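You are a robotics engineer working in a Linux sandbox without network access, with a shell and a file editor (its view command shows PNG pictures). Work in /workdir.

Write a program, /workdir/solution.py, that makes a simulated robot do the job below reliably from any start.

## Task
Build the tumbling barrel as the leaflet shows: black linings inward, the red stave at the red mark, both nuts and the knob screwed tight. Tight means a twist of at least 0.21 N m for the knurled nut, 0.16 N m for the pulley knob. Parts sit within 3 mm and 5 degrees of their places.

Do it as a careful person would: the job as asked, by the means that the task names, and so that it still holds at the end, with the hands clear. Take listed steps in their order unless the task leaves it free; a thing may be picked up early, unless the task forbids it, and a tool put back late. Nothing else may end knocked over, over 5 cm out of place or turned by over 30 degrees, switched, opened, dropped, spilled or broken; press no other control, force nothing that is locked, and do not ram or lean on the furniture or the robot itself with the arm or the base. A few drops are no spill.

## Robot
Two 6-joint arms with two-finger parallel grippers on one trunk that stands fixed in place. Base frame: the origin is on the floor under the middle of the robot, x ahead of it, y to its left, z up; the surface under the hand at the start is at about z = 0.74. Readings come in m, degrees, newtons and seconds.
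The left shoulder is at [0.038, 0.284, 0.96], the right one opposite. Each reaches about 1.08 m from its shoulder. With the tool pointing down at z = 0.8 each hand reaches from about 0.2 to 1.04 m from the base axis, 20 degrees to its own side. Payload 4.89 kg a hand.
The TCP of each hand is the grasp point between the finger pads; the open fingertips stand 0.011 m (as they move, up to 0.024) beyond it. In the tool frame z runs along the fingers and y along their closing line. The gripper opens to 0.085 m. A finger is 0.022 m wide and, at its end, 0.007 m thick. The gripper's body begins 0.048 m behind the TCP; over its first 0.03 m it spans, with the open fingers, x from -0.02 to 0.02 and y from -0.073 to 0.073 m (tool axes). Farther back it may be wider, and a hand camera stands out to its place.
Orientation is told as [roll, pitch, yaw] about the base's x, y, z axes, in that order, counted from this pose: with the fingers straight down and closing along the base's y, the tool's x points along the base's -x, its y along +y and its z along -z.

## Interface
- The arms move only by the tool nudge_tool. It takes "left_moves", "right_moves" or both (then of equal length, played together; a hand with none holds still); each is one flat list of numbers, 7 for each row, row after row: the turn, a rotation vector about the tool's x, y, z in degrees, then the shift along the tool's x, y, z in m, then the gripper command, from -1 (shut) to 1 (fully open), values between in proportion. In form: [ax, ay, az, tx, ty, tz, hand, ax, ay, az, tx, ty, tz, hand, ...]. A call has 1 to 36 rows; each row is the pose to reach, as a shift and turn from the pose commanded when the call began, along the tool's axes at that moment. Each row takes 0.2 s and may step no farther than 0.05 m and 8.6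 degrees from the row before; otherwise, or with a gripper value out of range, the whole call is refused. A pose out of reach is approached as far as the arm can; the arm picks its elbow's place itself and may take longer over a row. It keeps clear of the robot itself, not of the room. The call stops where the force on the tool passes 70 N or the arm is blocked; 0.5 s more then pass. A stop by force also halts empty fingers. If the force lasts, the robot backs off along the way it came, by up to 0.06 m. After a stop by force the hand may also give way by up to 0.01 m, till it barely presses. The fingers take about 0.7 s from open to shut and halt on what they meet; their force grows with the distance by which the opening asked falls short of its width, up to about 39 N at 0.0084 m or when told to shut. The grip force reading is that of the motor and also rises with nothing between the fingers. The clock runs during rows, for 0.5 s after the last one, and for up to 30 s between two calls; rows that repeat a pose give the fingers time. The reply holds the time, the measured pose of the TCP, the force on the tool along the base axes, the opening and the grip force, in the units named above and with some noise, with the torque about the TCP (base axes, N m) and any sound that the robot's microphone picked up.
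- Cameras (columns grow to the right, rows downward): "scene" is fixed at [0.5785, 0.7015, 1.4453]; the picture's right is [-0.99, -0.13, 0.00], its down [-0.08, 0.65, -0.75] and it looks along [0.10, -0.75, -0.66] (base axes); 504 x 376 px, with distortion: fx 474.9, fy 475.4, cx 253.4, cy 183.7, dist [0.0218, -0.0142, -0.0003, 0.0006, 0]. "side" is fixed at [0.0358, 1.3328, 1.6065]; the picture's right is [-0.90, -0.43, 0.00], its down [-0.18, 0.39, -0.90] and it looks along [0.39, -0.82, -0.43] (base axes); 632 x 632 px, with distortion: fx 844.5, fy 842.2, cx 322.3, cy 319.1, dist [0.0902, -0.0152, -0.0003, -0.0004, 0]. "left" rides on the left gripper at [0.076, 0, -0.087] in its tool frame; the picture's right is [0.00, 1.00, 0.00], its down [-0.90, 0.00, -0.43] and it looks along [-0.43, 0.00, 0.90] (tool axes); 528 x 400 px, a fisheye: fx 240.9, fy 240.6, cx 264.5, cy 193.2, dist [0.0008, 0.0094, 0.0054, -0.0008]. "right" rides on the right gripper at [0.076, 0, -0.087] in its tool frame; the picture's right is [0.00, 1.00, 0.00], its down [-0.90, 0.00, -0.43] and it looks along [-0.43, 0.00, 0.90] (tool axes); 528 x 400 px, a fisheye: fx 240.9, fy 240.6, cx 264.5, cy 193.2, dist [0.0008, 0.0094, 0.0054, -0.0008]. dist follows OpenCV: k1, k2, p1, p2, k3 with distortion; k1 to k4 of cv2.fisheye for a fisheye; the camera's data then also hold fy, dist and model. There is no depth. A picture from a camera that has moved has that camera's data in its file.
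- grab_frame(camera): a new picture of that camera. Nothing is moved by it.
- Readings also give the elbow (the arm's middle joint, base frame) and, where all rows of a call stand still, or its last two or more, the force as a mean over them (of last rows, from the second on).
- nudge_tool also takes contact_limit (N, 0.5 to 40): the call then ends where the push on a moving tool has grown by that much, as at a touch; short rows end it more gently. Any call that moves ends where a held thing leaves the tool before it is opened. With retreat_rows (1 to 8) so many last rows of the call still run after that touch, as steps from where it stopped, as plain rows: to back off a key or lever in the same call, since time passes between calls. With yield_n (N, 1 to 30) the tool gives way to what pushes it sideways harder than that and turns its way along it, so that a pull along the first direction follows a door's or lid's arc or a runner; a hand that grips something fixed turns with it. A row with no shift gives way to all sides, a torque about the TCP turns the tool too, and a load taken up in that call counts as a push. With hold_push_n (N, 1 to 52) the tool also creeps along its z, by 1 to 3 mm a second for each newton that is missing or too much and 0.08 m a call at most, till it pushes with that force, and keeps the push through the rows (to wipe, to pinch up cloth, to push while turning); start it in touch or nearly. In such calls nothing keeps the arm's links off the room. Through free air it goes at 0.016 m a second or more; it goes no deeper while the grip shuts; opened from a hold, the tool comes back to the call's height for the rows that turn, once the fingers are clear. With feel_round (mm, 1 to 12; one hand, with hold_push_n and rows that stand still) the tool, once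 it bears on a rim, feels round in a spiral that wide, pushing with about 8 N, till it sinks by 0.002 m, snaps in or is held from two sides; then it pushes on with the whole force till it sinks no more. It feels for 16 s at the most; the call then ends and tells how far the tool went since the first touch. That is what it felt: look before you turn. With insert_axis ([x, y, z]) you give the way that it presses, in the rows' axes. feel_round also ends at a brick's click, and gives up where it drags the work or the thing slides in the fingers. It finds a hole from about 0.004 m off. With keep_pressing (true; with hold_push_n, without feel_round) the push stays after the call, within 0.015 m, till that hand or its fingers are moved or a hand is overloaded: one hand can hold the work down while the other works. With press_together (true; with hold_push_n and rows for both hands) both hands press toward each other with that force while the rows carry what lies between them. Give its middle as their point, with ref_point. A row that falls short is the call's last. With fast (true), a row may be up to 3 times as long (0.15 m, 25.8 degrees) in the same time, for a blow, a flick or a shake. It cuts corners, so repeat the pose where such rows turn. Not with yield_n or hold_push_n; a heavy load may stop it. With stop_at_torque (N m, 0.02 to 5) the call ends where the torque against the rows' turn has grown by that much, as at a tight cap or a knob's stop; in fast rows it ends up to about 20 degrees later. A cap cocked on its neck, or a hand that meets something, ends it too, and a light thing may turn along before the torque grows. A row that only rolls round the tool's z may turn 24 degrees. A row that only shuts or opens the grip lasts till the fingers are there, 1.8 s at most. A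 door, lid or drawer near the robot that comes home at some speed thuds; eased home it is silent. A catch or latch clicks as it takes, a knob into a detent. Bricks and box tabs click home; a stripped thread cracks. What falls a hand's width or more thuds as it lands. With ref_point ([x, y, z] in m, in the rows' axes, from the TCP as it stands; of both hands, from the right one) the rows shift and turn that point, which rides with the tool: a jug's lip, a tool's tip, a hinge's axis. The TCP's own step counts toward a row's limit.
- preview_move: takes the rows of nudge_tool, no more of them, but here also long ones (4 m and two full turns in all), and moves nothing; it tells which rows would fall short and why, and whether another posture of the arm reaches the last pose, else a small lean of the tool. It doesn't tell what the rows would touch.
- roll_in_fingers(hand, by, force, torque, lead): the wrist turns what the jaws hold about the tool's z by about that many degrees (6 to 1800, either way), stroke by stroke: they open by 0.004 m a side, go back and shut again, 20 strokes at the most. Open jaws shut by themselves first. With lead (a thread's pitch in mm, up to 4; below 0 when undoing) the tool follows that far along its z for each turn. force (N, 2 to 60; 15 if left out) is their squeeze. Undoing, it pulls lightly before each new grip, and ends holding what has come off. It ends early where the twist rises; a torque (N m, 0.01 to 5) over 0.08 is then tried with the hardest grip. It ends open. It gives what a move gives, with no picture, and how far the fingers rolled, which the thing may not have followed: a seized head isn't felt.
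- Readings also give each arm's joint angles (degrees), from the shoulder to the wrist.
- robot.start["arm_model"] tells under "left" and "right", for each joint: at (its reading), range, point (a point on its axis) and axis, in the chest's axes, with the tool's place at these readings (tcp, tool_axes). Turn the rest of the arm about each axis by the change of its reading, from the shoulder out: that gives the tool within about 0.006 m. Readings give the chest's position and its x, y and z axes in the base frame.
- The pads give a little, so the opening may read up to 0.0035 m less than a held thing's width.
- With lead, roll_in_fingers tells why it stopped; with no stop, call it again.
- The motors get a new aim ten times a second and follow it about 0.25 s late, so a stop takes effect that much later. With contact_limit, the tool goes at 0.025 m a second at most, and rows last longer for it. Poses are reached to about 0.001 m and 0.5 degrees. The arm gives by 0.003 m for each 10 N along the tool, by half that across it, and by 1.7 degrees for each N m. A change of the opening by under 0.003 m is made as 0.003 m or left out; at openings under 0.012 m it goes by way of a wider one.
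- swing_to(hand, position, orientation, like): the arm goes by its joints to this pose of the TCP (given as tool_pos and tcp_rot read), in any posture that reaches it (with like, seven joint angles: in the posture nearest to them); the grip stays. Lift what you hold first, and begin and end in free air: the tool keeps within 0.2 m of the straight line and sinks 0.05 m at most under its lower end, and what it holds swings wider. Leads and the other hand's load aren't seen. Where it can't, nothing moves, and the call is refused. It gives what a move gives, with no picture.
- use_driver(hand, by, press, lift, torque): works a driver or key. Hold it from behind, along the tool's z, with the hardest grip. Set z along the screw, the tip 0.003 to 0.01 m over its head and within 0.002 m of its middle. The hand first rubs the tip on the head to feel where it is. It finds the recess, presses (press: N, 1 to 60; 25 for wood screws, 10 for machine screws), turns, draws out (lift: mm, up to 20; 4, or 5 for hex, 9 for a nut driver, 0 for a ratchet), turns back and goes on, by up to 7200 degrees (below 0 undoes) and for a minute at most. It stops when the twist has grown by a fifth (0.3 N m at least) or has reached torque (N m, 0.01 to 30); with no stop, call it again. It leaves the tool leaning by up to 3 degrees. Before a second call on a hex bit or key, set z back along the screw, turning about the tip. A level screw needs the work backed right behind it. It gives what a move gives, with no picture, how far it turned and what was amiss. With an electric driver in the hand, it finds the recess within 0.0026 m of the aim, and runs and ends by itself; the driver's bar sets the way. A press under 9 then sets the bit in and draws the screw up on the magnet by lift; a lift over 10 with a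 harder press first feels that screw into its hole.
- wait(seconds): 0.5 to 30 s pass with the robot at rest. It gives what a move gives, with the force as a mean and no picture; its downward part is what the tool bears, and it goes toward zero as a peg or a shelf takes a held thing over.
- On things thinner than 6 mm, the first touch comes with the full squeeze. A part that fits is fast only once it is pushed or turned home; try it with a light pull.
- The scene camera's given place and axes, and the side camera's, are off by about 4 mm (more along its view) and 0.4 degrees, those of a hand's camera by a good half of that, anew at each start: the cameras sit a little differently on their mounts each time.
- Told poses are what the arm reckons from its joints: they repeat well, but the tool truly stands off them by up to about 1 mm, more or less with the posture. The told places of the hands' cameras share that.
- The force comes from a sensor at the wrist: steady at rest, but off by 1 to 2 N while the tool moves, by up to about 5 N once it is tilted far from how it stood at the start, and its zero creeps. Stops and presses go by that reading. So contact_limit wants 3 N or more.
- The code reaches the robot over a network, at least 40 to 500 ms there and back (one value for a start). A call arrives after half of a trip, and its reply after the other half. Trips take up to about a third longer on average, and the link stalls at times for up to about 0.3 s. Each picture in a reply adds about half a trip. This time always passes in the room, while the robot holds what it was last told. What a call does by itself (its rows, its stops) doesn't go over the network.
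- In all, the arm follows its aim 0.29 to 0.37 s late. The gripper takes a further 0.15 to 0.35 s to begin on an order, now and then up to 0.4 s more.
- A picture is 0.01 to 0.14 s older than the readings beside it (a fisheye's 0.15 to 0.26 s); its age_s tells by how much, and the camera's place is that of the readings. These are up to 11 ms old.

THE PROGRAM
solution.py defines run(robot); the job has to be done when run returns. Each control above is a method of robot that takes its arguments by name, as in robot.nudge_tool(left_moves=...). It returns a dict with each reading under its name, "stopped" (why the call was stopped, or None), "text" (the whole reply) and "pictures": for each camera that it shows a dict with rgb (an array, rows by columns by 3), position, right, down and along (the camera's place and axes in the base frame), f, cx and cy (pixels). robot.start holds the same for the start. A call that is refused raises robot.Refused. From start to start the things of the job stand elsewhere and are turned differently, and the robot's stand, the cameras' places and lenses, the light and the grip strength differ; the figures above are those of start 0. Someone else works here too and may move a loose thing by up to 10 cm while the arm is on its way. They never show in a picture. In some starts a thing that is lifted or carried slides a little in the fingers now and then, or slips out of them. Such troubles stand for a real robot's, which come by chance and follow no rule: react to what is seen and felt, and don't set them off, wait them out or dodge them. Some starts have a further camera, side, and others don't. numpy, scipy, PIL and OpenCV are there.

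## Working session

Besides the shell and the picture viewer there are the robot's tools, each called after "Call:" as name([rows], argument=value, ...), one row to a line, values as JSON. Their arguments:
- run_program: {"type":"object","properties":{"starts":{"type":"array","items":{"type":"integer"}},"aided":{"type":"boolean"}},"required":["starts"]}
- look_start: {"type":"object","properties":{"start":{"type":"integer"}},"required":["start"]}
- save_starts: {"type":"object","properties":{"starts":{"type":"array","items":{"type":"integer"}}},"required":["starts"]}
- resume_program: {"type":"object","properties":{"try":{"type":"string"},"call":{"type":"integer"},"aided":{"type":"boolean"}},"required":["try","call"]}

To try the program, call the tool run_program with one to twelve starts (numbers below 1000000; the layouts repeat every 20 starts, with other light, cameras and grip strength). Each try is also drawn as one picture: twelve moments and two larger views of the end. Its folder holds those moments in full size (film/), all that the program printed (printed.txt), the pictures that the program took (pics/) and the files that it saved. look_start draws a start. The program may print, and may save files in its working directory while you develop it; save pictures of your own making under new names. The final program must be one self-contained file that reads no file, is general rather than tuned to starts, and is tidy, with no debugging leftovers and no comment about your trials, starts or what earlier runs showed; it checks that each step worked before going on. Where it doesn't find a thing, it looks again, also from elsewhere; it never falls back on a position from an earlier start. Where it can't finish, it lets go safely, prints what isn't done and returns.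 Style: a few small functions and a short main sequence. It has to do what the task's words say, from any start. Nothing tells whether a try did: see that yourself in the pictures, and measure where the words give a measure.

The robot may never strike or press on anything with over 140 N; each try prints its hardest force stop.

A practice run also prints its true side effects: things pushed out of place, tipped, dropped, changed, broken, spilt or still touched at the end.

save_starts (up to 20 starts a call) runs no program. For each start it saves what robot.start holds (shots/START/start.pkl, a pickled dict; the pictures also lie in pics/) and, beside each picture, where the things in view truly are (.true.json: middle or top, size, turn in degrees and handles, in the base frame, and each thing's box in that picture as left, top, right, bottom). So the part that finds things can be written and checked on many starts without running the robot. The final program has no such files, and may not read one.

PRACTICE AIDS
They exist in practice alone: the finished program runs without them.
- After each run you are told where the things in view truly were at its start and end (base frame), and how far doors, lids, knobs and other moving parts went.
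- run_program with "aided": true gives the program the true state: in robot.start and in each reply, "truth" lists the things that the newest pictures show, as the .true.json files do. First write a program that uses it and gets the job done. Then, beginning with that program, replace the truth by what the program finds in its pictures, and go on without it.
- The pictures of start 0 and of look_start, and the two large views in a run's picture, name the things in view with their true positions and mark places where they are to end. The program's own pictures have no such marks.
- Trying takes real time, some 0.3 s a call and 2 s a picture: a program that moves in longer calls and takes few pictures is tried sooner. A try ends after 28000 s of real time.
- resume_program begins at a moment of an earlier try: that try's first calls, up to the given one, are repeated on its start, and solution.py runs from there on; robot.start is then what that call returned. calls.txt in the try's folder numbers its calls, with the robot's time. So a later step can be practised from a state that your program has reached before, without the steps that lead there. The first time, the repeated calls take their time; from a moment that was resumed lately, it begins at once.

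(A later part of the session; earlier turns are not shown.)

```bash
cd /workdir; cat dev/p1_core.py dev/p2_see.py
```

```text
"""Builds the tumbling barrel: lifter bars, staves, top plate, spacers, nuts, pulley and knob.

Lengths are in metres and angles in degrees. A pose is [x, y, z, lean_x, lean_y, yaw]: the
thing stands upright (a tool points down), is turned by yaw and is then leant about x and y.
"""
import copy
from collections import namedtuple

import cv2
import numpy as np
from scipy import ndimage
from scipy.optimize import least_squares
from scipy.spatial.transform import Rotation

TABLE = 0.74
TOOL_DOWN = np.diag([-1.0, 1.0, -1.0])
CAMERA_PLACE = np.array([0.076, 0.0, -0.087])
CAMERA_AXES = np.array([[0, -0.9032, -0.4293], [1, 0, 0], [0, -0.4293, 0.9032]])
UP, YAW = np.eye(6)[[2, 5]]


class Trouble(Exception):
    """A step did not work."""


# ---------------------------------------------------------------- geometry

def turn(vector):
    return Rotation.from_rotvec(vector, degrees=True).as_matrix()


def wrap(angle, period=360):
    return (angle + period / 2) % period - period / 2


def heading(angle):
    return np.array([np.cos(np.radians(angle)), np.sin(np.radians(angle))])


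def bearing(vector):
    return np.degrees(np.arctan2(vector[1], vector[0]))


def apart(a, b):
    """The distance between two places as seen from above."""
    return np.linalg.norm(np.asarray(a)[..., :2] - np.asarray(b)[..., :2], axis=-1)


def pose_at(xy, z, yaw=0.0, lean=(0.0, 0.0)):
    return np.array([xy[0], xy[1], z, lean[0], lean[1], yaw], float)


def spin(pose):
    """The rotation of a thing that stands at this pose."""
    return turn([pose[3], pose[4], 0]) @ turn([0, 0, pose[5]])


def tool_axes(pose):
    return spin(pose) @ TOOL_DOWN


def pose_of(position, rotation, near_yaw=0.0):
    """The pose with this place and spin."""
    lean = np.cross([0, 0, 1], rotation[:, 2])
    lean *= np.degrees(np.arctan2(np.linalg.norm(lean), rotation[2, 2])) / (np.linalg.norm(lean) + 1e-12)
    yaw = bearing((turn(lean).T @ rotation)[:, 0])
    return np.array([*position, lean[0], lean[1], near_yaw + wrap(yaw - near_yaw)])


def to_world(pose, points):
    return np.asarray(points) @ spin(pose).T + pose[:3]


def compose(frame, pose):
    """A pose that is given in this frame, as seen from outside it."""
    return pose_of(to_world(frame, pose[:3]), spin(frame) @ spin(pose), frame[5] + pose[5])


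def inverse(pose):
    return pose_of(-pose[:3] @ spin(pose), spin(pose).T, -pose[5])


def backed(pose, distance):
    """A tool pose drawn back along the fingers."""
    return compose(pose, distance * UP)


# ---------------------------------------------------------------- arms

class Arm:
    """One arm with its gripper and camera."""

    def __init__(self, robot, side):
        self.robot, self.side = robot, side
        self.base = np.add(robot.start["arm_model"][side]["point"][0], robot.start["chest position"])
        self.inward = 1 if side == "right" else -1
        self.opening, self.load, self.wall = 0.085, None, -np.inf
        self.camera_error, self.tint = np.zeros(6), None
        self.note(robot.start)

    def note(self, reply, aim=None):
        """Takes in the readings. The aim is the pose last commanded; where unknown, the measured one."""
        rotation = Rotation.from_euler("xyz", reply[self.side + "_tcp_rot"], degrees=True).as_matrix()
        joints = reply[self.side + "_joint angles"]
        self.pose = pose_of(reply[self.side + "_tool_pos"], rotation, self.inward * (joints[0] - joints[6]))
        self.force = np.array(reply[self.side + "_ft_force"])
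        self.twist = reply[self.side + "_torque"][2]
        self.width = reply[self.side + "_grip_width"]
        self.aim = self.pose if aim is None or reply["stopped"] else aim
        if self.load is not None and "left the tool" in (reply["stopped"] or ""):
            raise Trouble(f"the {self.load[0].name} has slipped out of the fingers")
        return reply["stopped"]

    def swing(self, place):
        """The bearing of the arm's plane with the wrist at this place; also the middle of the hand's roll."""
        return bearing(place[:3] - self.base) - self.inward * np.degrees(np.arcsin(min(1, 0.134 / apart(place, self.base))))

    def easiest(self, pose, period=360):
        """Of the poses that differ by whole periods of yaw, the one that twists the wrist least."""
        return pose + YAW * (self.swing(pose) + wrap(pose[5] - self.swing(pose), period) - pose[5])

    def wrist(self, pose):
        """The three wrist joints at a pose; None if it is out of reach or they would touch the wall."""
        along = tool_axes(pose)[:, 2]
        hand = pose[:3] - 0.242 * along
        swing = self.swing(hand)
        left = np.append(heading(swing + 90), 0)
        link = np.cross(along, left)
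        middle = hand - 0.1 * link / np.linalg.norm(link)
        joints = np.array([middle - 0.127 * self.inward * left, middle, hand])
        reach = np.linalg.norm(np.cross(joints[0] - self.base, left))
        if 0.2 < reach < 0.811 and abs(pose[5] - swing) < 168 and joints[:, 1].min() > self.wall + 0.07:
            return joints
        return None

    def within_reach(self, pose):
        """The pose, drawn toward the middle of the arm's range as far as is needed to reach it."""
        middle = self.base[:2] + (0.3, 0.15 * self.inward)
        for _ in range(80):
            if self.wrist(pose) is not None:
                break
            pose = pose + pose_at(0.004 * heading(bearing(middle - pose[:2])), 0)
        return pose

    def play(self, poses, **options):
        """One call with a row for each pose. Returns why it was stopped, if it was."""
        if any(self.wrist(pose) is None for pose in poses[-1:] if pose is not self.aim):
            raise Trouble(f"the {self.side} arm cannot reach {np.round(poses[-1], 3)}")
        axes, grip = tool_axes(self.aim), 2 * self.opening / 0.085 - 1
        rows = [[*Rotation.from_matrix(axes.T @ tool_axes(p)).as_rotvec(degrees=True),
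                 *(axes.T @ (p[:3] - self.aim[:3])), grip] for p in poses]
        reply = self.robot.nudge_tool(**{self.side + "_moves": np.ravel(rows).tolist()}, **options)
        return self.note(reply, None if "hold_push_n" in options else poses[-1])

    def rows_to(self, *poses, step=0.04, roll=7):
        rows, last = [], self.aim
        for pose in poses:
            change = pose - last
            count = int(np.ceil(max(np.linalg.norm(change[:3]) / step, np.linalg.norm(change[3:]) / roll, 1e-6)))
            rows += [last + change * (i + 1) / count for i in range(count)]
            last = pose
        return rows

    def go(self, *poses, step=0.04, roll=7):
        """Moves through free air by way of these poses."""
        if any(self.wrist(pose) is None for pose in poses):
            raise Trouble(f"the {self.side} arm cannot reach {np.round(poses[-1], 3)}")
        rows = self.rows_to(*poses, step=step, roll=roll)
        for part in np.array_split(rows, int(np.ceil(len(rows) / 34))):
            stopped = self.play(part)
            if stopped:
                raise Trouble(stopped)

    def travel(self, pose, height=1.0):
        """Rises to a safe height, crosses over and comes down to the pose."""
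        self.go(*[self.within_reach(end + max(0, height - end[2]) * UP) for end in (self.aim, pose)], pose)

    def feel(self, *poses, step=0.002, limit=6):
        """Moves gently by way of these poses. Returns why it was stopped, if it touched something."""
        rows = self.rows_to(*poses, step=step)
        for part in np.array_split(rows, int(np.ceil(len(rows) / 34))):
            stopped = self.play(part, contact_limit=limit)
            if stopped:
                return stopped
        return None

    def grip(self, opening):
        self.opening = float(np.clip(opening, 0, 0.085))
        self.play([self.aim])
        return self.width

    def rest(self):
        self.note(self.robot.wait(seconds=0.5), self.aim)

    def settle(self):
        """Comes to rest in free air and makes up for any gap between the aim and the true pose."""
        wanted = self.aim
        self.rest()
        miss = self.pose - wanted
        miss *= np.abs(miss) > [0.0007] * 3 + [0.35] * 3
        if miss.any() and self.wrist(wanted) is not None:
            self.aim = wanted + miss
            self.go(wanted)
            self.rest()


# ---------------------------------------------------------------- pictures

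def fingertip(width):
    """How far the fingertips stand beyond the TCP at this opening."""
    return np.interp(width, [0, 0.028, 0.04, 0.055, 0.07, 0.085], [0.0238, 0.0233, 0.0222, 0.0198, 0.016, 0.0106])


class View:
    """A picture from a hand's camera. Colours are scaled so that the table is about (1, 1, 1)."""

    def __init__(self, arm, picture):
        self.arm, self.lens, self.pose = arm, picture, arm.pose
        self.clear = self.free_of_fingers(arm.width)
        self.rgb = picture["rgb"].astype(np.float32) + 1
        if arm.tint is None:
            arm.tint = self.table_colour()
        self.rgb /= arm.tint
        bare = self.clear & (np.ptp(self.rgb, axis=2) < 0.07 * self.rgb[..., 1]) & (self.rgb[..., 1] > 0.45)
        if bare.sum() > 3000:
            self.rgb /= np.median(self.rgb[bare])

    def camera(self, error=None):
        error = self.arm.camera_error if error is None else error
        axes = tool_axes(self.pose)
        return self.pose[:3] + axes @ (CAMERA_PLACE + error[:3]), axes @ turn(error[3:]) @ CAMERA_AXES

    def project(self, points, error=None):
        place, axes = self.camera(error)
        x, y, z = np.moveaxis((points - place) @ axes, -1, 0)
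        radius = np.hypot(x, y) + 1e-12
        angle = np.arctan2(radius, z)
        scale = angle * np.polyval([*self.lens["dist"][::-1], 1], np.minimum(angle, 1.5) ** 2) / radius
        return np.stack([self.lens["cx"] + self.lens["f"] * x * scale,
                         self.lens["cy"] + self.lens["fy"] * y * scale], -1)

    def free_of_fingers(self, width):
        """The pixels that show neither the gripper nor the lens's black corners."""
        mask = np.zeros(self.lens["rgb"].shape[:2], np.uint8)
        cv2.circle(mask, (round(self.lens["cx"]), round(self.lens["cy"])), 255, 1, -1)
        half, tip = width / 2, fingertip(width)
        pad = [(0.012, y, z) for y in (half - 0.001, half + 0.015) for z in (tip + 0.001, tip - 0.04)]
        link = [(0.02, half - 0.002, tip - 0.038), (0.02, half + 0.032, tip - 0.034),
                (0.02, 0.003, -0.07), (0.02, 0.08, -0.07)]
        body = [(0.022, y, z) for y in (0, 0.06) for z in (-0.046, -0.085)]
        for corners in (pad, link, body):
            for side in (1, -1):
                points = np.vstack([np.multiply(corners, [x, side, 1]) for x in (1, -1)])
                pixels = self.project(points @ tool_axes(self.pose).T + self.pose[:3])
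                cv2.fillConvexPoly(mask, cv2.convexHull(pixels.round().astype(np.int32)), 0)
        mask[[0, 1, -2, -1]] = 0
        mask[:, [0, 1, -2, -1]] = 0
        return mask > 0

    def without(self, solids):
        """This view, less what these convex solids cover."""
        mask = self.clear.astype(np.uint8)
        for corners in solids:
            between = (corners[:, None] + corners[None]).reshape(-1, 3) / 2
            cv2.fillConvexPoly(mask, cv2.convexHull(self.project(between).round().astype(np.int32)), 0)
        view = copy.copy(self)
        view.clear = mask > 0
        return view

    def from_hand(self):
        """This view, for poses that are counted from the hand's."""
        view = copy.copy(self)
        view.pose = np.zeros(6)
        return view

    def sample(self, pixels):
        """Colours at these pixels, and which of them are in clear view."""
        u, v = pixels.reshape(-1, pixels.shape[-2], 2).astype(np.float32).transpose(2, 0, 1)
        colours = cv2.remap(self.rgb, u, v, cv2.INTER_LINEAR).reshape(*pixels.shape[:-1], 3)
        seen = cv2.remap(self.clear.astype(np.uint8), u, v, cv2.INTER_NEAREST).reshape(pixels.shape[:-1])
        return colours + 1e-3, seen > 0

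    def from_above(self, low, high, z, cell):
        """The level plane at height z as a map: places, colours and what is in clear view."""
        x, y = np.meshgrid(*[np.arange(a, b, cell) for a, b in zip(low, high)], indexing="ij")
        points = np.stack([x, y, np.full_like(x, z)], -1)
        return (points[..., :2], *self.sample(self.project(points)))

    def table_colour(self):
        y = np.clip(self.pose[1], -0.3, 0.2)
        _, colours, seen = self.from_above((0.6, y - 0.28), (0.95, y + 0.28), TABLE, 0.004)
        colours = colours[seen & (colours.min(-1) > 50)]
        hue = np.log(colours[:, ::2] / colours[:, 1:2])
        count, red, blue = np.histogram2d(*hue.T, bins=np.arange(-0.8, 0.8, 0.02))
        i, j = np.unravel_index(ndimage.gaussian_filter(count, 1).argmax(), count.shape)
        return np.median(colours[np.abs(hue - [red[i] + 0.01, blue[j] + 0.01]).max(1) < 0.04], axis=0)


def look(arm):
    arm.settle()
    return View(arm, arm.robot.grab_frame(camera=arm.side)["pictures"][arm.side])


# ---------------------------------------------------------------- fitting outlines

# An edge sample is a row: point, direction, the colour that its left side (seen from above) has
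# more of, and the side from which it shows: its right (1), its left (-1) or any (0), as a vector.
BRIGHT, WARM, RED, BLUE, ANY = np.array([[0.5, 0.4, 0.1], [1, 0, -1], [1, -1, 0], [-0.7, 0, 0.7], [0, 0, 0]])


def edge(start, end, colour, count, shows=0, margin=0.15):
    start, end = np.array(start, float), np.array(end, float)
    way = (end - start) / np.linalg.norm(end - start)
    return np.array([[*(start + (end - start) * s), *way, *colour, *(shows * np.cross(way, UP[:3]))]
                     for s in np.linspace(margin, 1 - margin, count)])


def polygon(corners, z, colour, count, shows=0, margin=0.15):
    corners = [(x, y, z) for x, y in corners]
    return np.vstack([edge(a, b, colour, count, shows, margin) for a, b in zip(corners, np.roll(corners, -1, 0))])


def rectangle(middle, half, angle=0.0):
    corners = np.multiply([(1, 1), (-1, 1), (-1, -1), (1, -1)], half)
    return corners @ np.array([heading(angle), heading(angle + 90)]) + middle


def circle(radius, z, colour, count, shows=0, middle=(0, 0)):
    return np.array([[*(middle + radius * heading(a)), z, *heading(a + 90), 0, *colour, *(shows * heading(a)), 0]
                     for a in np.arange(count) * 360 / count])


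def shifted(model, pose):
    """A model's edges as they lie when it stands at this pose."""
    return np.hstack([to_world(pose, model[:, :3]), model[:, 3:6] @ spin(pose).T, model[:, 6:9], model[:, 9:] @ spin(pose).T])


def agreement(change, colour):
    """How much a change of colour across an edge goes the expected way."""
    return np.where(colour.any(-1), np.sum(change * colour, -1), np.linalg.norm(change, axis=-1) / 1.7)


def find_edges(view, model, pose, reach, error):
    """For each sample in view: its row, the pixel of the best edge across it, the way across and the contrast."""
    points, ways = to_world(pose, model[:, :3]), model[:, 3:6] @ spin(pose).T
    facing = np.sum(model[:, 9:] @ spin(pose).T * (view.camera(error)[0] - points), 1)
    pixels = view.project(points, error)
    along = view.project(points + 1e-4 * ways, error) - pixels
    along /= np.linalg.norm(along, axis=1, keepdims=True)
    across = along[:, ::-1] * [-1, 1]
    steps = np.arange(-reach - 2, reach + 2.01, 0.25)
    grid = pixels[:, None] + steps[:, None] * across[:, None]
    colours, seen = view.sample(np.stack([grid + k * along[:, None] for k in (-1, 0, 1)]))
    slope = -4 * ndimage.gaussian_filter1d(colours.mean(0), 2.4, axis=1, order=1)[:, 7:-7]
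    score = agreement(slope, model[:, None, 6:9])
    best = score[:, 1:-1].argmax(1) + 1
    before, peak, after = (score[np.arange(len(best)), best + k] for k in (-1, 0, 1))
    offset = steps[7 + best] + 0.125 * np.clip((before - after) / (before - 2 * peak + after - 1e-9), -2, 2)
    rows = np.flatnonzero((seen[1, :, 8:-8].all(1) | (model is FINGERS)) & (facing >= 0))
    return rows, (pixels + offset[:, None] * across)[rows], across[rows], peak[rows]


FINGERS = np.vstack([edge((x, side * y, z), (to_x, side * to_y, to_z), -side * BRIGHT, count, margin=0.25)
                     for side in (1, -1) for x, y, z, to_x, to_y, to_z, count in (
                         (-0.0096, 0.04225, -0.009, 0.0096, 0.04225, -0.009, 5),
                         (0.0096, 0.04225, -0.009, 0.0096, 0.04225, 0.011, 5),
                         (-0.0096, 0.05055, -0.009, -0.0096, 0.04225, -0.009, 3),
                         (-0.0096, 0.05055, 0.003, -0.0096, 0.05055, -0.009, 3))])


def fit(views, model, pose, free=(0, 1, 5), reaches=(5, 3, 1.5), calibrate=False):
    """Lays a model's edges on those in the views, changing the free entries of its pose.

    Returns the pose and the share of the edges in view that then match. With calibrate, the
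    camera's mounting error is solved as well, with the open fingers as a second mark.
    """
    state = np.concatenate([pose, views[0].arm.camera_error])
    free = list(free) + list(range(6, 12)) * calibrate
    scale = np.repeat([0.001, 0.06 / model[:, :3].std(0).max(), 0.001, 0.3], 3)[free]
    start = state[free]
    sights = [(view, model, state[:6]) for view in views] + [(view, FINGERS, view.pose) for view in views] * calibrate

    def misses(change):
        state[free] = start + change * scale
        gaps = [np.sum((view.project(to_world(at, edges[rows, :3]), state[6:]) - pixels) * across, 1) * (contrast > 0.012)
                for (view, edges, at), (rows, pixels, across, contrast) in zip(sights, found)]
        return np.concatenate(gaps + [0.02 * change])

    change = np.zeros(len(free))
    for reach in reaches:
        found = [find_edges(*sight, reach, state[6:]) for sight in sights]
        change = least_squares(misses, change, loss="cauchy", f_scale=max(0.3, reach / 6), max_nfev=30).x
        left = misses(change)[:-len(free)]
    match = np.sum((np.abs(left) < 0.7) & (left != 0)) / max(len(left), min(0.3 * len(model), 40) * len(views))
    if calibrate and match > 0.6:
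        views[0].arm.camera_error = state[6:].copy()
    return state[:6].copy(), match


def contrast_at(view, model, pose, shifts, step):
    """For each shift of the pose, how well the colours on both sides of the model's edges agree with it."""
    points, inward = to_world(pose, model[:, :3]), np.cross([0, 0, 1], model[:, 3:6]) @ spin(pose).T
    (left, seen), (right, _) = [view.sample(view.project(points + side * step * inward + shifts[:, None]))
                                for side in (1, -1)]
    return np.sum(np.clip(agreement(left - right, model[:, 6:9]), -0.15, 0.15) * seen, 1)


def search(views, model, pose, yaws, span, step=0.004, free=(0, 1)):
    """Tries the model all round this pose, fits it at the likeliest places and returns the best fit."""
    offsets = np.arange(-span, span + step / 2, step)
    shifts = np.stack(np.meshgrid(offsets, offsets, [0.0]), -1).reshape(-1, 3)
    turned = [pose + yaw * YAW for yaw in yaws]
    scores = np.array([sum(contrast_at(view, model[::2], at, shifts, 0.8 * step) for view in views) for at in turned])
    peaks = ndimage.maximum_filter(scores.reshape(len(yaws), len(offsets), -1), 5).reshape(scores.shape) == scores
    likeliest = np.argwhere(peaks)[np.argsort(-scores[peaks])[:4]]
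    free += (5,) * (len(yaws) > 1)
    return max((fit(views, model, turned[i] + [*shifts[j], 0, 0, 0], free) for i, j in likeliest), key=lambda f: f[1])
```

```bash
cd /workdir; cat dev/p3_models.py dev/p4_find.py
```

```text
# ---------------------------------------------------------------- the parts

# Heights over the table.
RACK_FLOOR, GROOVE_FLOOR, FOOT_TOP, ROD_TOP, SHAFT_TOP = 0.006, 0.012, 0.03, 0.168, 0.196
PLATE_SEAT, SPACER_SEAT, NUT_SEAT, PULLEY_SEAT, KNOB_SEAT = 0.124, 0.142, 0.1505, 0.166, 0.182
MARK, ROD_SPAN, STAVE_RING, SOCKET_SPAN = -67.5, 0.085, 0.0629, 0.03
PITCH, THREAD = 0.00125, 0.0075
RACK_BASE = (0, 0.0215), (0.094, 0.0995)
STAVE_SLOTS = [(u, v) for u in (-0.075, -0.025, 0.025, 0.075) for v in (-0.04, 0.04)]
BAR_SLOTS = [(-0.04, 0.105), (0.04, 0.105)]


def octagon(apothem):
    return [apothem / np.cos(np.pi / 8) * heading(a) for a in range(0, 360, 45)]


def disc(radius, height, colour, count=32):
    """The outline of an upright cylinder."""
    return np.vstack([circle(radius, height, colour, count, shows=-1), circle(radius, 0, colour, count, shows=1)])


def post(section, length, chamfer):
    """The corners of an upright prism with chamfered ends, standing on its origin."""
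    section = np.array(section)
    end = section - chamfer * np.sign(section)
    rings = (0, end), (chamfer, section), (length - chamfer, section), (length, end)
    return np.array([[*corner, z] for z, ring in rings for corner in ring])


def outline(corners):
    """The edges of a post's faces, each to be seen only from in front of its face."""
    low, high = np.split(corners[4:12], 2)
    low, high = low - 0.5 * corners[4, 2] * UP[:3], high + 0.5 * corners[4, 2] * UP[:3]
    faces = [high, low[::-1]] + [np.array([low[i - 1], high[i - 1], high[i], low[i]]) for i in range(4)]
    rows = []
    for face in faces:
        normal = np.cross(face[1] - face[0], face[2] - face[1])
        normal *= np.sign(normal @ (face[0] - corners.mean(0))) / np.linalg.norm(normal)
        for a, b in zip(face, np.roll(face, 1, 0)):
            rows += [[*row[:9], *normal] for row in edge(a, b, ANY, 2 + int(np.linalg.norm(b - a) / 0.02), margin=0.2)]
    return np.array(rows)


def corners_of(kind, pose):
    """The corners of a convex solid that covers a thing."""
    return to_world(pose, kind.corners if isinstance(kind, Post) else post(octagon(kind.radius), kind.height + 0.001, 0))


def hue(colours):
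    """How much redder than the table, how much bluer, and how bright."""
    return np.log(colours[..., 0] / colours[..., 1]), np.log(colours[..., 2] / colours[..., 1]), colours[..., 1]


def is_table(red, blue, light):
    return (np.hypot(red, blue) < 0.07) & (light > 0.4)


def is_wood(red, blue, light):
    return (red - blue > 0.18) & (light > 0.25)


def is_red(red, blue, light):
    return (red > 0.5) & (red + blue > 0.3)


# A part's pose is that of the middle of its underside. It looks the same after a turn by its
# period, and is gripped across its width, above the height of its shoulder. For one that does not
# stand right, raised is what it becomes by the quarter turn that brings its x axis up.
Part = namedtuple("Part", "name radius height coloured edges period width shoulder raised", defaults=(0, 0, None))
Post = namedtuple("Post", "name radius height corners edges period width raised", defaults=(None,))

FOOT = Part("foot", 0.1, 0.03, is_wood, np.vstack([
    polygon(octagon(0.0571), 0.03, BRIGHT, 8), polygon(octagon(0.0687), 0.03, -BRIGHT, 8),
    *[polygon(rectangle((x, 0), 0.0065), 0.03, -BRIGHT, 3, margin=0.3) for x in (-SOCKET_SPAN, SOCKET_SPAN)],
    polygon(rectangle(0.0833 * heading(MARK), (0.009, 0.016), MARK), 0.03, RED, 4, margin=0.25),
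    circle(0.1, 0.03, WARM, 64, shows=-1)]), 360)
ROD_TIPS = np.vstack([circle(0.003, ROD_TOP - 0.001, -WARM, 12, middle=(x, 0)) for x in (-ROD_SPAN, ROD_SPAN)])
PLATE = Part("top plate", 0.1, 0.018, is_wood, np.vstack([
    circle(0.1, 0.018, WARM, 64, shows=-1), circle(0.0253, 0.018, -WARM, 24, shows=1),
    *[circle(0.00465, 0.018, -BRIGHT, 16, middle=(x, 0)) for x in (-ROD_SPAN, ROD_SPAN)]]), 180, 0.03, 0.023)
RACK = Part("stave holder", 0.095, 0.022, lambda red, blue, light: (blue - red > 0.25) & (light < 0.9),
            polygon(rectangle(*RACK_BASE), 0.022, BLUE, 12, shows=-1), 360)
SPACER = Part("spacer", 0.0104, 0.008, lambda red, blue, light: blue - red > 0.45,
              disc(0.0107, 0.008, 0.7 * BLUE - 0.5 * BRIGHT), 5, 0.0215)
NUT = Part("nut", 0.0133, 0.013, lambda red, blue, light: (red - blue > 0.12) & (light > 0.15) | (light > 1.35),
           np.vstack([disc(0.0133, 0.013, ANY), circle(0.0049, 0.013, -BRIGHT, 16, shows=1)]), 5, 0.0275)
PULLEY = Part("pulley", 0.0275, 0.016, lambda red, blue, light: (blue - red > 0.08) & (blue - red < 0.5) & (light > 0.3),
              np.vstack([circle(0.0279, 0.016, -WARM, 48, shows=-1),
                         polygon(rectangle((0, 0), 0.0065), 0.016, -BRIGHT, 8)]), 90, 0.056)
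KNOB = Part("knob", 0.016, 0.018, lambda red, blue, light: (light < 0.4) & (abs(blue - red - 0.15) < 0.3),
            disc(0.0154, 0.018, -BRIGHT), 5, 0.0335)
STAVE = Post("stave", 0.028, 0.12,
             post([(-0.005, -0.02725), (0.005, -0.02325), (0.005, 0.02325), (-0.005, 0.02725)], 0.12, 0.0015),
             polygon(rectangle((0, 0), (0.005, 0.025)), 0.119, WARM, 3), 360, 0.01)
BAR = Post("lifter bar", 0.009, 0.108, post(rectangle((0, 0), 0.006), 0.108, 0.001),
           polygon(rectangle((0, 0), 0.006), 0.108, BRIGHT, 2, margin=0.3), 180, 0.012)


def rims(part):
    """Points just inside both rims of a round part."""
    return np.vstack([circle(0.45 * part.width, z, ANY, 20) for z in (0.0007, part.height - 0.0007)])[:, :3]


def on_its_rim(part):
    """A round part as it lies on its rim, with its top toward x."""
    return part._replace(height=part.width, period=360 if part is KNOB else 180, shoulder=part.radius - 0.01, raised=part)


def on_its_side(kind, pose):
    """A fallen post as a part that lies with its top toward x, and that part's pose."""
    gripped = kind._replace(width=0.053 if kind is STAVE else kind.width)
    sides = [compose(pose, kind.height / 2 * UP + yaw * YAW) for yaw in range(0, 360, kind.period // 2)]
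    under = compose(max(sides, key=lambda side: spin(side)[2, 0]), pose_at((-kind.width / 2, 0), 0, 0, (0, 90)))
    return Part(kind.name, 0.06, kind.width, None, None, kind.period, gripped.width, 0, gripped), under + 180 * YAW


UPTURNED_KNOB = KNOB._replace(edges=np.vstack([disc(0.0163, 0.018, -BRIGHT), circle(0.0047, 0.018, -BRIGHT, 16)]),
                              raised=on_its_rim(KNOB))


# ---------------------------------------------------------------- finding things

MAP_LOW, MAP_HIGH, CELL = np.array([0.25, -0.85]), np.array([1.25, 0.6]), 0.0025
PARKING = {"left": (0.35, 0.45), "right": (0.35, -0.35)}
LOOKOUTS = {"left": [(0.6, 0.22), (0.84, 0.2)], "right": [(0.55, -0.33), (0.84, -0.33), (0.8, -0.05), (0.55, 0.0)]}
Block = namedtuple("Block", "pose radius height half", defaults=((0, 0),))


def share(mask, inner, outer):
    """For each cell of a map, the share of a ring round it that lies in the mask."""
    steps = np.arange(-int(outer / CELL), int(outer / CELL) + 1) * CELL
    distance = np.hypot(*np.meshgrid(steps, steps))
    ring = ((distance >= inner) & (distance <= outer)).astype(np.float32)
    return cv2.filter2D(mask.astype(np.float32), -1, ring / ring.sum(), borderType=cv2.BORDER_CONSTANT)


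def spots(views, part):
    """Where a patch of the part's colour and size lies on the table: (score, pose), best first."""
    found = []
    for view in views:
        places, colours, seen = view.from_above(MAP_LOW, MAP_HIGH, TABLE + 0.7 * part.height, CELL)
        inside, around = part.coloured(*hue(colours)) & seen, is_table(*hue(colours)) & seen
        rim = part.radius + 0.003 + 0.3 * part.height
        score = share(inside, 0.4 * part.radius, 0.9 * part.radius) * share(around, rim, rim + 0.008 + 0.1 * rim)
        score = cv2.GaussianBlur(score, (0, 0), 0.1 * part.radius / CELL)
        score /= 1 + 2 * apart(places, view.camera()[0]) ** 2
        for cell in zip(*np.nonzero((score > 0.08) & (score == ndimage.maximum_filter(score, 15)))):
            found.append((score[cell], pose_at(places[cell], TABLE)))
    kept = []
    for score, pose in sorted(found, key=lambda spot: -spot[0]):
        if all(apart(pose, other) > 1.5 * part.radius for _, other in kept):
            kept.append((score, pose))
    return kept


def find_large(views, part, edges, span, least, taken=()):
    """The pose at which the model fits best, of the free places where the part's colour shows; or None."""
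    places = [pose for _, pose in spots(views, part) if all(apart(pose, other) > 0.15 for other in taken)]
    fits = [search([min(views, key=lambda view: apart(view.camera()[0], pose))], edges, pose,
                   range(0, part.period, 5), span, free=(0, 1, 2)) for pose in places[:3]]
    pose, match = max(fits, key=lambda found: found[1], default=(None, 0))
    return pose_at(pose, TABLE, pose[5]) if match > least else None


def turned_to_mark(views, foot):
    """Of the eight turns at which the foot's groove looks the same, the one that has the red mark in its place."""
    mark = [(*(radius * heading(MARK + angle)), FOOT_TOP) for radius in (0.08, 0.087) for angle in (-6, 0, 6)]

    def redness(pose):
        samples = [view.sample(view.project(to_world(pose, mark))) for view in views]
        return sum(np.sum(is_red(*hue(colours)) & seen) for colours, seen in samples)

    return max((foot + 45 * eighth * YAW for eighth in range(8)), key=redness)


def coloured_share(views, part, points):
    """The share of these points, as far as they are in view, that have the part's colour."""
    samples = [view.sample(view.project(points)) for view in views]
    coloured = sum(np.sum(part.coloured(*hue(colours)) & seen, -1) for colours, seen in samples)
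    return coloured / np.maximum(sum(seen.sum(-1) for _, seen in samples), points.shape[-2] / 2)


def find_flat(views, part, pose, span, step, free=(0, 1)):
    """The kind and pose of a round part that lies flat about this pose, and by how much it passes as such."""
    found = []
    for kind in (KNOB, UPTURNED_KNOB) if part is KNOB else (part,):
        at, match = search(views, kind.edges, pose, range(0, kind.period, 5), span, step, free)
        found.append((at, min(match + 0.15 * (part is KNOB) - 0.6, coloured_share(views, part, to_world(at, rims(part))) - 0.15)))
    pose, margin = max(found, key=lambda option: option[1])
    hole, face = (sum(view.sample(view.project(to_world(pose, circle(radius, part.height, ANY, 12)[:, :3])))[0].mean()
                      for view in views) for radius in (0.0015, 0.009))
    return UPTURNED_KNOB if part is KNOB and hole < 0.6 * face else part, pose, margin


def find_lying(views, part, pose, span, step):
    """The pose at which a round part on its rim best covers its colour about this pose, and how well."""
    offsets = np.arange(-span, span + step / 2, step)
    shifts = np.stack(np.meshgrid(offsets, offsets, [0.0]), -1).reshape(-1, 1, 3)
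    points, yaws = to_world(pose_at((-part.height / 2, 0), part.width / 2, 0, (0, 90)), rims(part)), np.arange(-90, 90, 7.5)
    scores = np.array([coloured_share(views, part, to_world(pose + yaw * YAW, points) + shifts) for yaw in yaws])
    smooth = ndimage.gaussian_filter(scores.reshape(len(yaws), len(offsets), -1), 0.8, mode=("wrap", "constant", "constant"))
    i, j = np.unravel_index(smooth.argmax(), scores.shape)
    return pose + pose_at(shifts[j, 0], 0, yaws[i]), scores[i, j]


def gap_to(block, points):
    local = (points - block.pose[:3]) @ spin(block.pose)
    aside = np.linalg.norm(np.maximum(np.abs(local[..., :2]) - block.half, 0), axis=-1) - block.radius
    return np.hypot(np.maximum(aside, 0), np.maximum(local[..., 2] - block.height, 0))


class Bench:
    """What is known of the table and of the things on it."""

    def __init__(self):
        self.foot = self.rack = self.stray = self.last_held = None
        self.stock = [(BAR, pose_at(slot, RACK_FLOOR)) for slot in BAR_SLOTS]
        self.stock += [(STAVE, pose_at(slot, RACK_FLOOR)) for slot in STAVE_SLOTS]
        self.wanted = [PLATE, SPACER, SPACER, NUT, NUT, PULLEY, KNOB]
        self.loose, self.built, self.tried, self.attempt = [], [], [], 0
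        self.ever_bare, self.to_tall = False, np.ones((1, 1))

    def has(self, seat):
        return any(taken is seat for _, taken in self.built)

    def rack_edges(self):
        return np.vstack([RACK.edges] + [shifted(kind.edges, slot) for kind, slot in self.stock])

    def barrel_edges(self):
        """The foot's edges; once the top plate is on, its own and those of the topmost parts on it."""
        parts = [(kind, seat) for kind, seat in self.built if isinstance(kind, Part)]
        edges = np.zeros((0, 12)) if parts else np.vstack([FOOT.edges, ROD_TIPS]) if self.built else FOOT.edges
        for kind, seat in parts:
            edges = np.vstack([edges[apart(edges, seat) > kind.radius + 0.001], shifted(kind.edges, seat)])
        return edges

    def things(self):
        """The kind and pose of the foot and of all that belongs on it."""
        things = [(kind, compose(self.rack, slot)) for kind, slot in self.stock] + self.loose + [(FOOT, self.foot)]
        return things + [(kind, compose(self.foot, seat)) for kind, seat in self.built]

    def posts(self):
        """The corners of each stave and bar that may hide something, as long as the top plate is not on."""
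        return [corners_of(*thing) for thing in self.things() if isinstance(thing[0], Post) and PLATE in self.wanted]

    def blocks(self, but=None):
        """Simple solids that cover the known things."""
        things = self.things()
        blocks = [Block(pose, kind.radius, kind.height) if isinstance(kind, Part)
                  else Block(pose, 0, kind.height, kind.corners.max(0)[:2]) for kind, pose in things if pose is not but]
        blocks += [Block(pose, 0.026, 0.072) for kind, pose in things if pose is not but and kind is PLATE]
        blocks += [Block(compose(self.foot, pose_at((x, 0), 0)), 0.005, ROD_TOP) for x in (-ROD_SPAN, ROD_SPAN)]
        return blocks + [Block(compose(self.rack, pose_at(RACK_BASE[0], 0)), 0, RACK.height, RACK_BASE[1])]

    def room(self, points, but=None, over=0):
        """How far each point is from the nearest thing that reaches higher than this over the table."""
        cells = np.moveaxis((points[..., :2] - MAP_LOW) / CELL, -1, 0)
        to_tall = ndimage.map_coordinates(self.to_tall, cells, order=0, mode="nearest")
        blocks = [block for block in self.blocks(but) if block.pose[2] + block.height > TABLE + over + 0.001]
        return np.min([to_tall] + [gap_to(block, points) for block in blocks], 0)

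    def ground(self, places, radius):
        """The height of the highest thing within this radius of each place."""
        points = np.insert(places[..., :2], 2, TABLE, -1)
        return np.max([(block.pose[2] + block.height - TABLE) * (gap_to(block, points) < radius)
                       for block in self.blocks()], 0)

    def read_large(self, views):
        """Finds the foot and the stave holder, if they are not known yet. Returns whether both are."""
        if self.foot is None:
            foot = find_large(views, FOOT, FOOT.edges, 0.012, 0.5)
            self.foot = None if foot is None else turned_to_mark(views, foot)
        if self.rack is None:
            self.rack = find_large(views, RACK, self.rack_edges(), 0.088, 0.33)
        return self.foot is not None and self.rack is not None

    def lacks(self, part):
        return sum(kind is part for kind, _ in self.loose) < sum(kind is part for kind in self.wanted)

    def read_loose(self, views):
        """Finds the parts that still lie on the table. Each place goes to the part that suits it best."""
        plate = find_large(views, PLATE, PLATE.edges, 0.012, 0.38, [self.foot]) if PLATE in self.wanted else None
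        self.loose = [] if plate is None else [(PLATE, plate)]
        barrel = FOOT._replace(height=FOOT_TOP if PLATE in self.wanted else NUT_SEAT)
        beside = [view.without([corners_of(barrel, self.foot)]) for view in views]
        found = [(score * 0.7 ** sum(apart(pose, place) < 0.015 for place in self.tried), part, pose)
                 for part in (SPACER, NUT, PULLEY, KNOB) if self.lacks(part) for score, pose in spots(beside, part)
                 if score > 0.35 and apart(pose, self.foot) > 0.1 and self.room(pose[None, :3], over=np.inf) > 0]
        for _, part, pose in sorted(found, key=lambda spot: -spot[0]):
            if self.lacks(part) and all(apart(pose, other) > max(kind.radius, part.radius) for kind, other in self.loose):
                self.loose.append((part, pose))

    def read_on_top(self, views, part, seat_height):
        """Looks for a part that has fallen on the top plate, on the holder or over its seat."""
        known = [corners_of(kind, pose) for kind, pose in self.things() if isinstance(kind, Part) and kind.radius < 0.03]
        views = [view.without(known) for view in views]
        levels = self.foot + SPACER_SEAT * UP, self.foot + seat_height * UP, self.rack + RACK.height * UP
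        _, pose, margin = max((find_flat(views, part, level, 0.1, 0.003, (0, 1, 2, 3, 4)) for level in levels),
                              key=lambda found: found[2])
        if margin > -0.05:
            self.loose.append((part, pose if np.linalg.norm(pose[3:5]) > 6 else pose_at(pose, pose[2], pose[5])))

    def read_table(self, views):
        """Finds the table's front and right edges, and where tall things such as the leaflet stand."""
        maps = [view.from_above(MAP_LOW, MAP_HIGH, TABLE, CELL) for view in views]
        bare = np.any([is_table(*hue(colours)) & seen for _, colours, seen in maps], 0)
        labels, _ = ndimage.label(ndimage.binary_opening(bare, iterations=3))
        self.ever_bare |= labels == np.bincount(labels[labels > 0]).argmax()
        self.front, self.wall = MAP_LOW + CELL * np.array([np.argmax(self.ever_bare.sum(k) > 80) for k in (1, 0)])
        points = np.insert(maps[0][0], 2, TABLE, -1)
        unknown = ~self.ever_bare & (points[..., 0] > self.front)
        unknown &= np.min([gap_to(block, points) for block in self.blocks()], 0) > 0.015
        self.to_tall = CELL * ndimage.distance_transform_edt(ndimage.distance_transform_edt(unknown) * CELL < 0.02) - 0.02


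def park(arm):
    arm.travel(pose_at(PARKING[arm.side], 1.06), 1.06)


def overview(arm, again=0):
    """Views of the table from above; from other places each time that it is taken again."""
    views, yaw = [], (0, 70, -70, 140)[again % 4]
    for x, y in LOOKOUTS[arm.side]:
        arm.travel(arm.within_reach(pose_at((x, y + 0.07 * (again % 4) * arm.inward), 1.06, yaw)), 1.06)
        views.append(look(arm))
    return views


def survey(left, right, bench):
    """Finds everything on the table."""
    for again in range(3):
        views = overview(left, again)
        park(left)
        views += overview(right, again)
        if bench.read_large(views):
            bench.read_loose(views)
            bench.read_table(views)
            right.wall = bench.wall
            return
        park(right)
    raise Trouble("the barrel's foot or the stave holder is not to be seen")


def look_over(arm, bench, again=0):
    views = overview(arm, again)
    bench.read_loose(views)
    bench.read_table(views)


def place_of(arm, bench, part):
    """Where such a part lies, any on the barrel first; the table is looked over again while none is known."""
    for again in range(4):
        known = [pose for kind, pose in bench.loose if kind is part]
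        if known:
            return min(known, key=lambda pose: apart(pose, arm.base) - 10 * pose[2])
        look_over(arm, bench, again)
    raise Trouble(f"the {part.name} is not to be seen")


def carried_solids(arm):
    """The corners of what the hand holds."""
    return [] if arm.load is None else [corners_of(arm.load[0], compose(arm.pose, arm.load[1]))]


def measure_barrel(arm, bench, calibrate=False):
    """Updates the barrel's pose from three views, and returns them. Calibrating also measures the camera's mount."""
    if calibrate:
        arm.opening = 0.085
    for _ in range(3):
        views, middle = [], bearing(bench.foot[:3] - arm.base)
        for turned, z, ahead in ((-85, 0.94, 0.03), (0, 1.02, -0.06), (85, 0.94, 0.03)):
            z, ahead = (z, ahead) if calibrate else (1.05, -0.04)
            arm.travel(arm.within_reach(pose_at(bench.foot[:2] + ahead * heading(middle + turned), z, middle + turned)), z)
            views.append(look(arm).without(carried_solids(arm)))
        pose, match = fit([view.without(bench.posts()) for view in views], bench.barrel_edges(), bench.foot,
                          reaches=(14, 9, 5, 3, 1.5, 1.5) if calibrate else (5, 3, 1.5), calibrate=calibrate)
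        if match > (0.6 if calibrate else 0.4) and apart(pose, bench.foot) < 0.02:
            bench.foot = pose
            return views
        bench.foot, _ = search(views, bench.barrel_edges(), bench.foot, range(-20, 21, 5), 0.12)
    raise Trouble("the barrel is not to be seen")


def barrel_has_moved(bench, view):
    pose, match = fit([view.without(carried_solids(view.arm) + bench.posts())], bench.barrel_edges(), bench.foot)
    return match < 0.3 or apart(pose, bench.foot) > 0.0018 or abs(pose[5] - bench.foot[5]) > 2.5


def measure_rack(arm, bench):
    """Looks down at the stave holder and updates its pose."""
    for again in range(4):
        yaw = (0, 0, 90, -90)[again]
        arm.travel(arm.within_reach(pose_at(bench.rack[:2] + 0.05 * heading(yaw), 1.02, yaw)))
        view = look(arm)
        pose, match = fit([view], bench.rack_edges(), bench.rack, reaches=(6, 4, 2.5, 1.5))
        if match > 0.43:
            bench.rack = pose
            return
        pose, match = search([view], bench.rack_edges(), bench.rack, range(-45, 46, 5), 0.12)
        if match > 0.33:
            bench.rack = pose
    raise Trouble("the stave holder is not to be seen")


def read_staves(arm, bench):
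    """Looks at the staves from one side. Puts the red one first and notes which way each black lining faces."""
    arm.travel(arm.within_reach(arm.easiest(compose(bench.rack, pose_at((-0.1, 0), 0.28)))))
    view = look(arm)

    def colour(slot, x, z):
        points = to_world(compose(bench.rack, slot), [(x, y, z) for y in np.linspace(-0.015, 0.015, 7)])
        return hue(np.median(view.sample(view.project(points))[0], 0))

    slots = sorted((pose_at(slot, RACK_FLOOR) for slot in STAVE_SLOTS), key=lambda slot: -colour(slot, 0, 0.12)[0])
    slots[1:] = sorted(slots[1:], key=lambda slot: apart(compose(bench.rack, slot), bench.foot))
    if not is_red(*colour(slots[0], 0, 0.12)):
        raise Trouble("the red stave is not to be seen")
    faces = [colour(slot, -0.005, 0.1) for slot in slots]
    bench.stock[2:] = [(STAVE, slot + 180 * YAW * (red - blue < 0.3)) for slot, (red, blue, _) in zip(slots, faces)]


def has_slid(view):
    """Whether the held part has moved in the fingers."""
    part, held = view.arm.load
    return abs(fit([view.from_hand()], part.edges, held, (0,), (7, 3, 1.5))[0][0] - held[0]) > 0.0023


def slide_of_post(view):
    """How far the held post has slid along the fingers: its ends must show as edges, its top as plain."""
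    kind, held = view.arm.load
    view, rings = view.from_hand(), to_world(held, kind.corners).reshape(4, 4, 3)
    shifts = np.mgrid[-4:5, 0:1, -64:7].reshape(3, -1).T * (0.0004, 0, 0.0005)

    def strength(ring, side, inward=0):
        ends = sorted(rings[ring] + (inward, 0, 0), key=lambda corner: side * corner[0])[:2]
        pixels = view.project(np.linspace(*ends, 9)[2:-2] + shifts[:, None])
        step = np.linalg.norm(np.log(view.sample(pixels + (0, 1))[0] / view.sample(pixels - (0, 1))[0]).mean(1), axis=1)
        return step / (step + 0.2)

    score = 0.7 * strength(0, 1) + 0.4 * strength(2, 1) + 0.6 * strength(3, 1) + strength(3, -1)
    score -= np.max([strength(3, -1, -inward) for inward in np.arange(0.004, np.ptp(rings[..., 0]) - 0.004, 0.001)], 0)
    slide = shifts[np.argmax(score + 0.15 * (np.abs(shifts[:, 2]) < 0.0015)), 2]
    return slide * (slide < -0.0025)


def views_round(arm, place, again=0):
    """Views of a place from above and from four sides."""
    arm.opening, views = 0.085, []
    for turned, back in ((-135, 0.09), (-45, 0.09), (0, -0.06), (45, 0.09), (135, 0.09)):
        yaw = arm.swing(place) + turned + 20 * (0, 1, -1)[again % 3]
        arm.travel(arm.within_reach(pose_at(place[:2] - back * heading(yaw), 0.98, yaw)), 0.98)
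        views.append(look(arm))
    return views


def likeness(view, bench, kind):
    """How well each pixel suits a post's plain faces, and how well a stave's lining or a bar's shaded sides."""
    red, blue, light = hue(cv2.GaussianBlur(view.rgb, (0, 0), 0.7))
    if kind is STAVE:
        unexplained = view.without([corners_of(*thing) for thing in bench.things()]).clear
        suits = ((red - blue > 0.18) * (light > 0.1) * np.where(unexplained, 1, 0.55),
                 (red - blue < 0.3) & (light < np.where(blue - red < 0.27, 0.45, 0.3)))
    else:
        white = (blue - red > 0.04) & (blue - red < 0.25) & (light > 0.45)
        white &= cv2.blur(np.float32(white), (45, 45)) < 0.45
        suits = white & (light > 1), np.maximum(0.65 * white, 0.45 * is_table(red, blue, light))
    return cv2.GaussianBlur(np.float32((2 * np.dstack(suits) - 1) * view.clear[..., None]), (0, 0), 1.2)


def guess_post(views, bench, kind, near, tilt):
    """Poses with about this tilt at which a post covers most of its colours: random ones, improved by trial."""
    random, half = np.random.default_rng(0), np.ptp(kind.corners, axis=0) / 2
    normals = np.eye(3)[random.choice(3, 200, p=1 / half / np.sum(1 / half))] * random.choice([-1, 1], (200, 1))
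    points = np.where(normals, normals, random.uniform(-1, 1, (200, 3))) * half
    lined = (normals[:, 0] > 0) & np.all(np.abs(points[:, 1:]) < (0.021, 0.045), 1)
    maps = [likeness(view, bench, kind) for view in views]

    def cover(middles, turns, count):
        places, outward = middles[:, None] + points[:count] @ turns.swapaxes(1, 2), normals[:count] @ turns.swapaxes(1, 2)
        second = lined[:count] if kind is STAVE else outward[..., 2] < 0.6
        total = 0
        for view, suits in zip(views, maps):
            rays = view.camera()[0] - places
            size = np.maximum(np.sum(outward * rays, -1), 0) / np.linalg.norm(rays, axis=-1)
            found = cv2.remap(suits, np.float32(view.project(places)), None, cv2.INTER_LINEAR)
            total += np.mean(size * np.where(second, found[..., 1], found[..., 0]), 1)
        lowest = middles[:, 2] - np.abs(turns[:, 2]) @ half - TABLE
        astray = (middles[:, 0] < bench.front) | (bench.room(middles, over=np.inf) < 0.02)
        return total - astray - 100 * np.abs(lowest - np.clip(lowest, 0, FOOT_TOP))

    angles = random.uniform(0, 360, 15000), tilt * random.choice([-1, 1, -0.87, 0.87], 15000)
    turns = Rotation.from_euler("ZY", np.transpose(angles), degrees=True).as_matrix()
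    middles = np.insert(random.normal(near[:2], 0.02 + tilt / 1500, (15000, 2)), 2, TABLE + np.abs(turns[:, 2]) @ half, 1)
    middles[::2, 2] += bench.ground(middles[::2], 0.001)
    scores = cover(middles, turns, 40)
    for keep, spread in zip(np.linspace(100, 30, 16).astype(int), np.geomspace(1, 0.15, 16)):
        best = np.argsort(-scores)[:keep]
        change = random.normal(0, spread, (16, keep, 6)) * random.integers(0, 2, (16, keep, 6)) * (10, 10, 10, 10, 10, 20)
        change[:2] = [[0 * YAW], [180 * YAW]]
        middles = (middles[best] + change[..., :3] / 1000).reshape(-1, 3)
        turns = np.tile(turns[best], (16, 1, 1)) @ turn(change[..., 3:].reshape(-1, 3))
        scores = cover(middles, turns, 200)
        kept = scores.reshape(16, keep).argmax(0) * keep + np.arange(keep)
        middles, turns, scores = middles[kept], turns[kept], scores[kept]
    order = np.argsort(-scores)
    for rank, i in enumerate(order):
        if scores[i] > 0 and np.all(apart(middles[order[:rank]], middles[i]) > 0.015):
            axes = turns[i] @ turn([180 * (turns[i][2, 2] < 0), 0, 0])
            yield pose_of(middles[i] - half[2] * axes[:, 2], axes)


def foot_first(views, pose, near):
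    """A lying stave's pose, counted from the end with the wide bare margin, or else from the end nearer to its fall."""
    def doubt(pose):
        margin = to_world(pose, [(0.005, y, 0.015) for y in (-0.01, 0, 0.01)])
        light = sum(view.sample(view.project(margin))[0].mean() for view in views)
        return apart(pose, near) - light * (spin(pose)[2, 0] > 0.5)

    return min(pose, compose(pose, pose_at((0, 0), STAVE.height, 0, (180, 0))), key=doubt)


def find_post(views, bench, kind, near):
    """The pose of a stave or bar that stands or lies about this place; None if it is not to be seen."""
    views = [view.without(bench.posts()) for view in views]
    fits = [fit(views, outline(kind.corners), pose + roll * YAW, range(6), (4, 3, 2, 1.5, 1.5))
            for tilt in (0, 90) for pose in guess_post(views, bench, kind, near, tilt)
            for roll in ((0, 30, 60) if kind is BAR else (0,))]
    pose, match = max(fits, key=lambda found: found[1], default=(None, 0))
    if match < 0.47:
        return None
    if np.linalg.norm(pose[3:5]) < 3:
        pose = pose_at(to_world(pose, kind.height / 2 * UP[:3]), pose[2], pose[5])
    if np.linalg.norm(pose[3:5]) > 40 and kind is STAVE:
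        pose = foot_first(views, pose, near)
    lowest = corners_of(kind, pose)[:, 2].min() - TABLE
    return pose - lowest * (lowest < 0.0045) * UP
```

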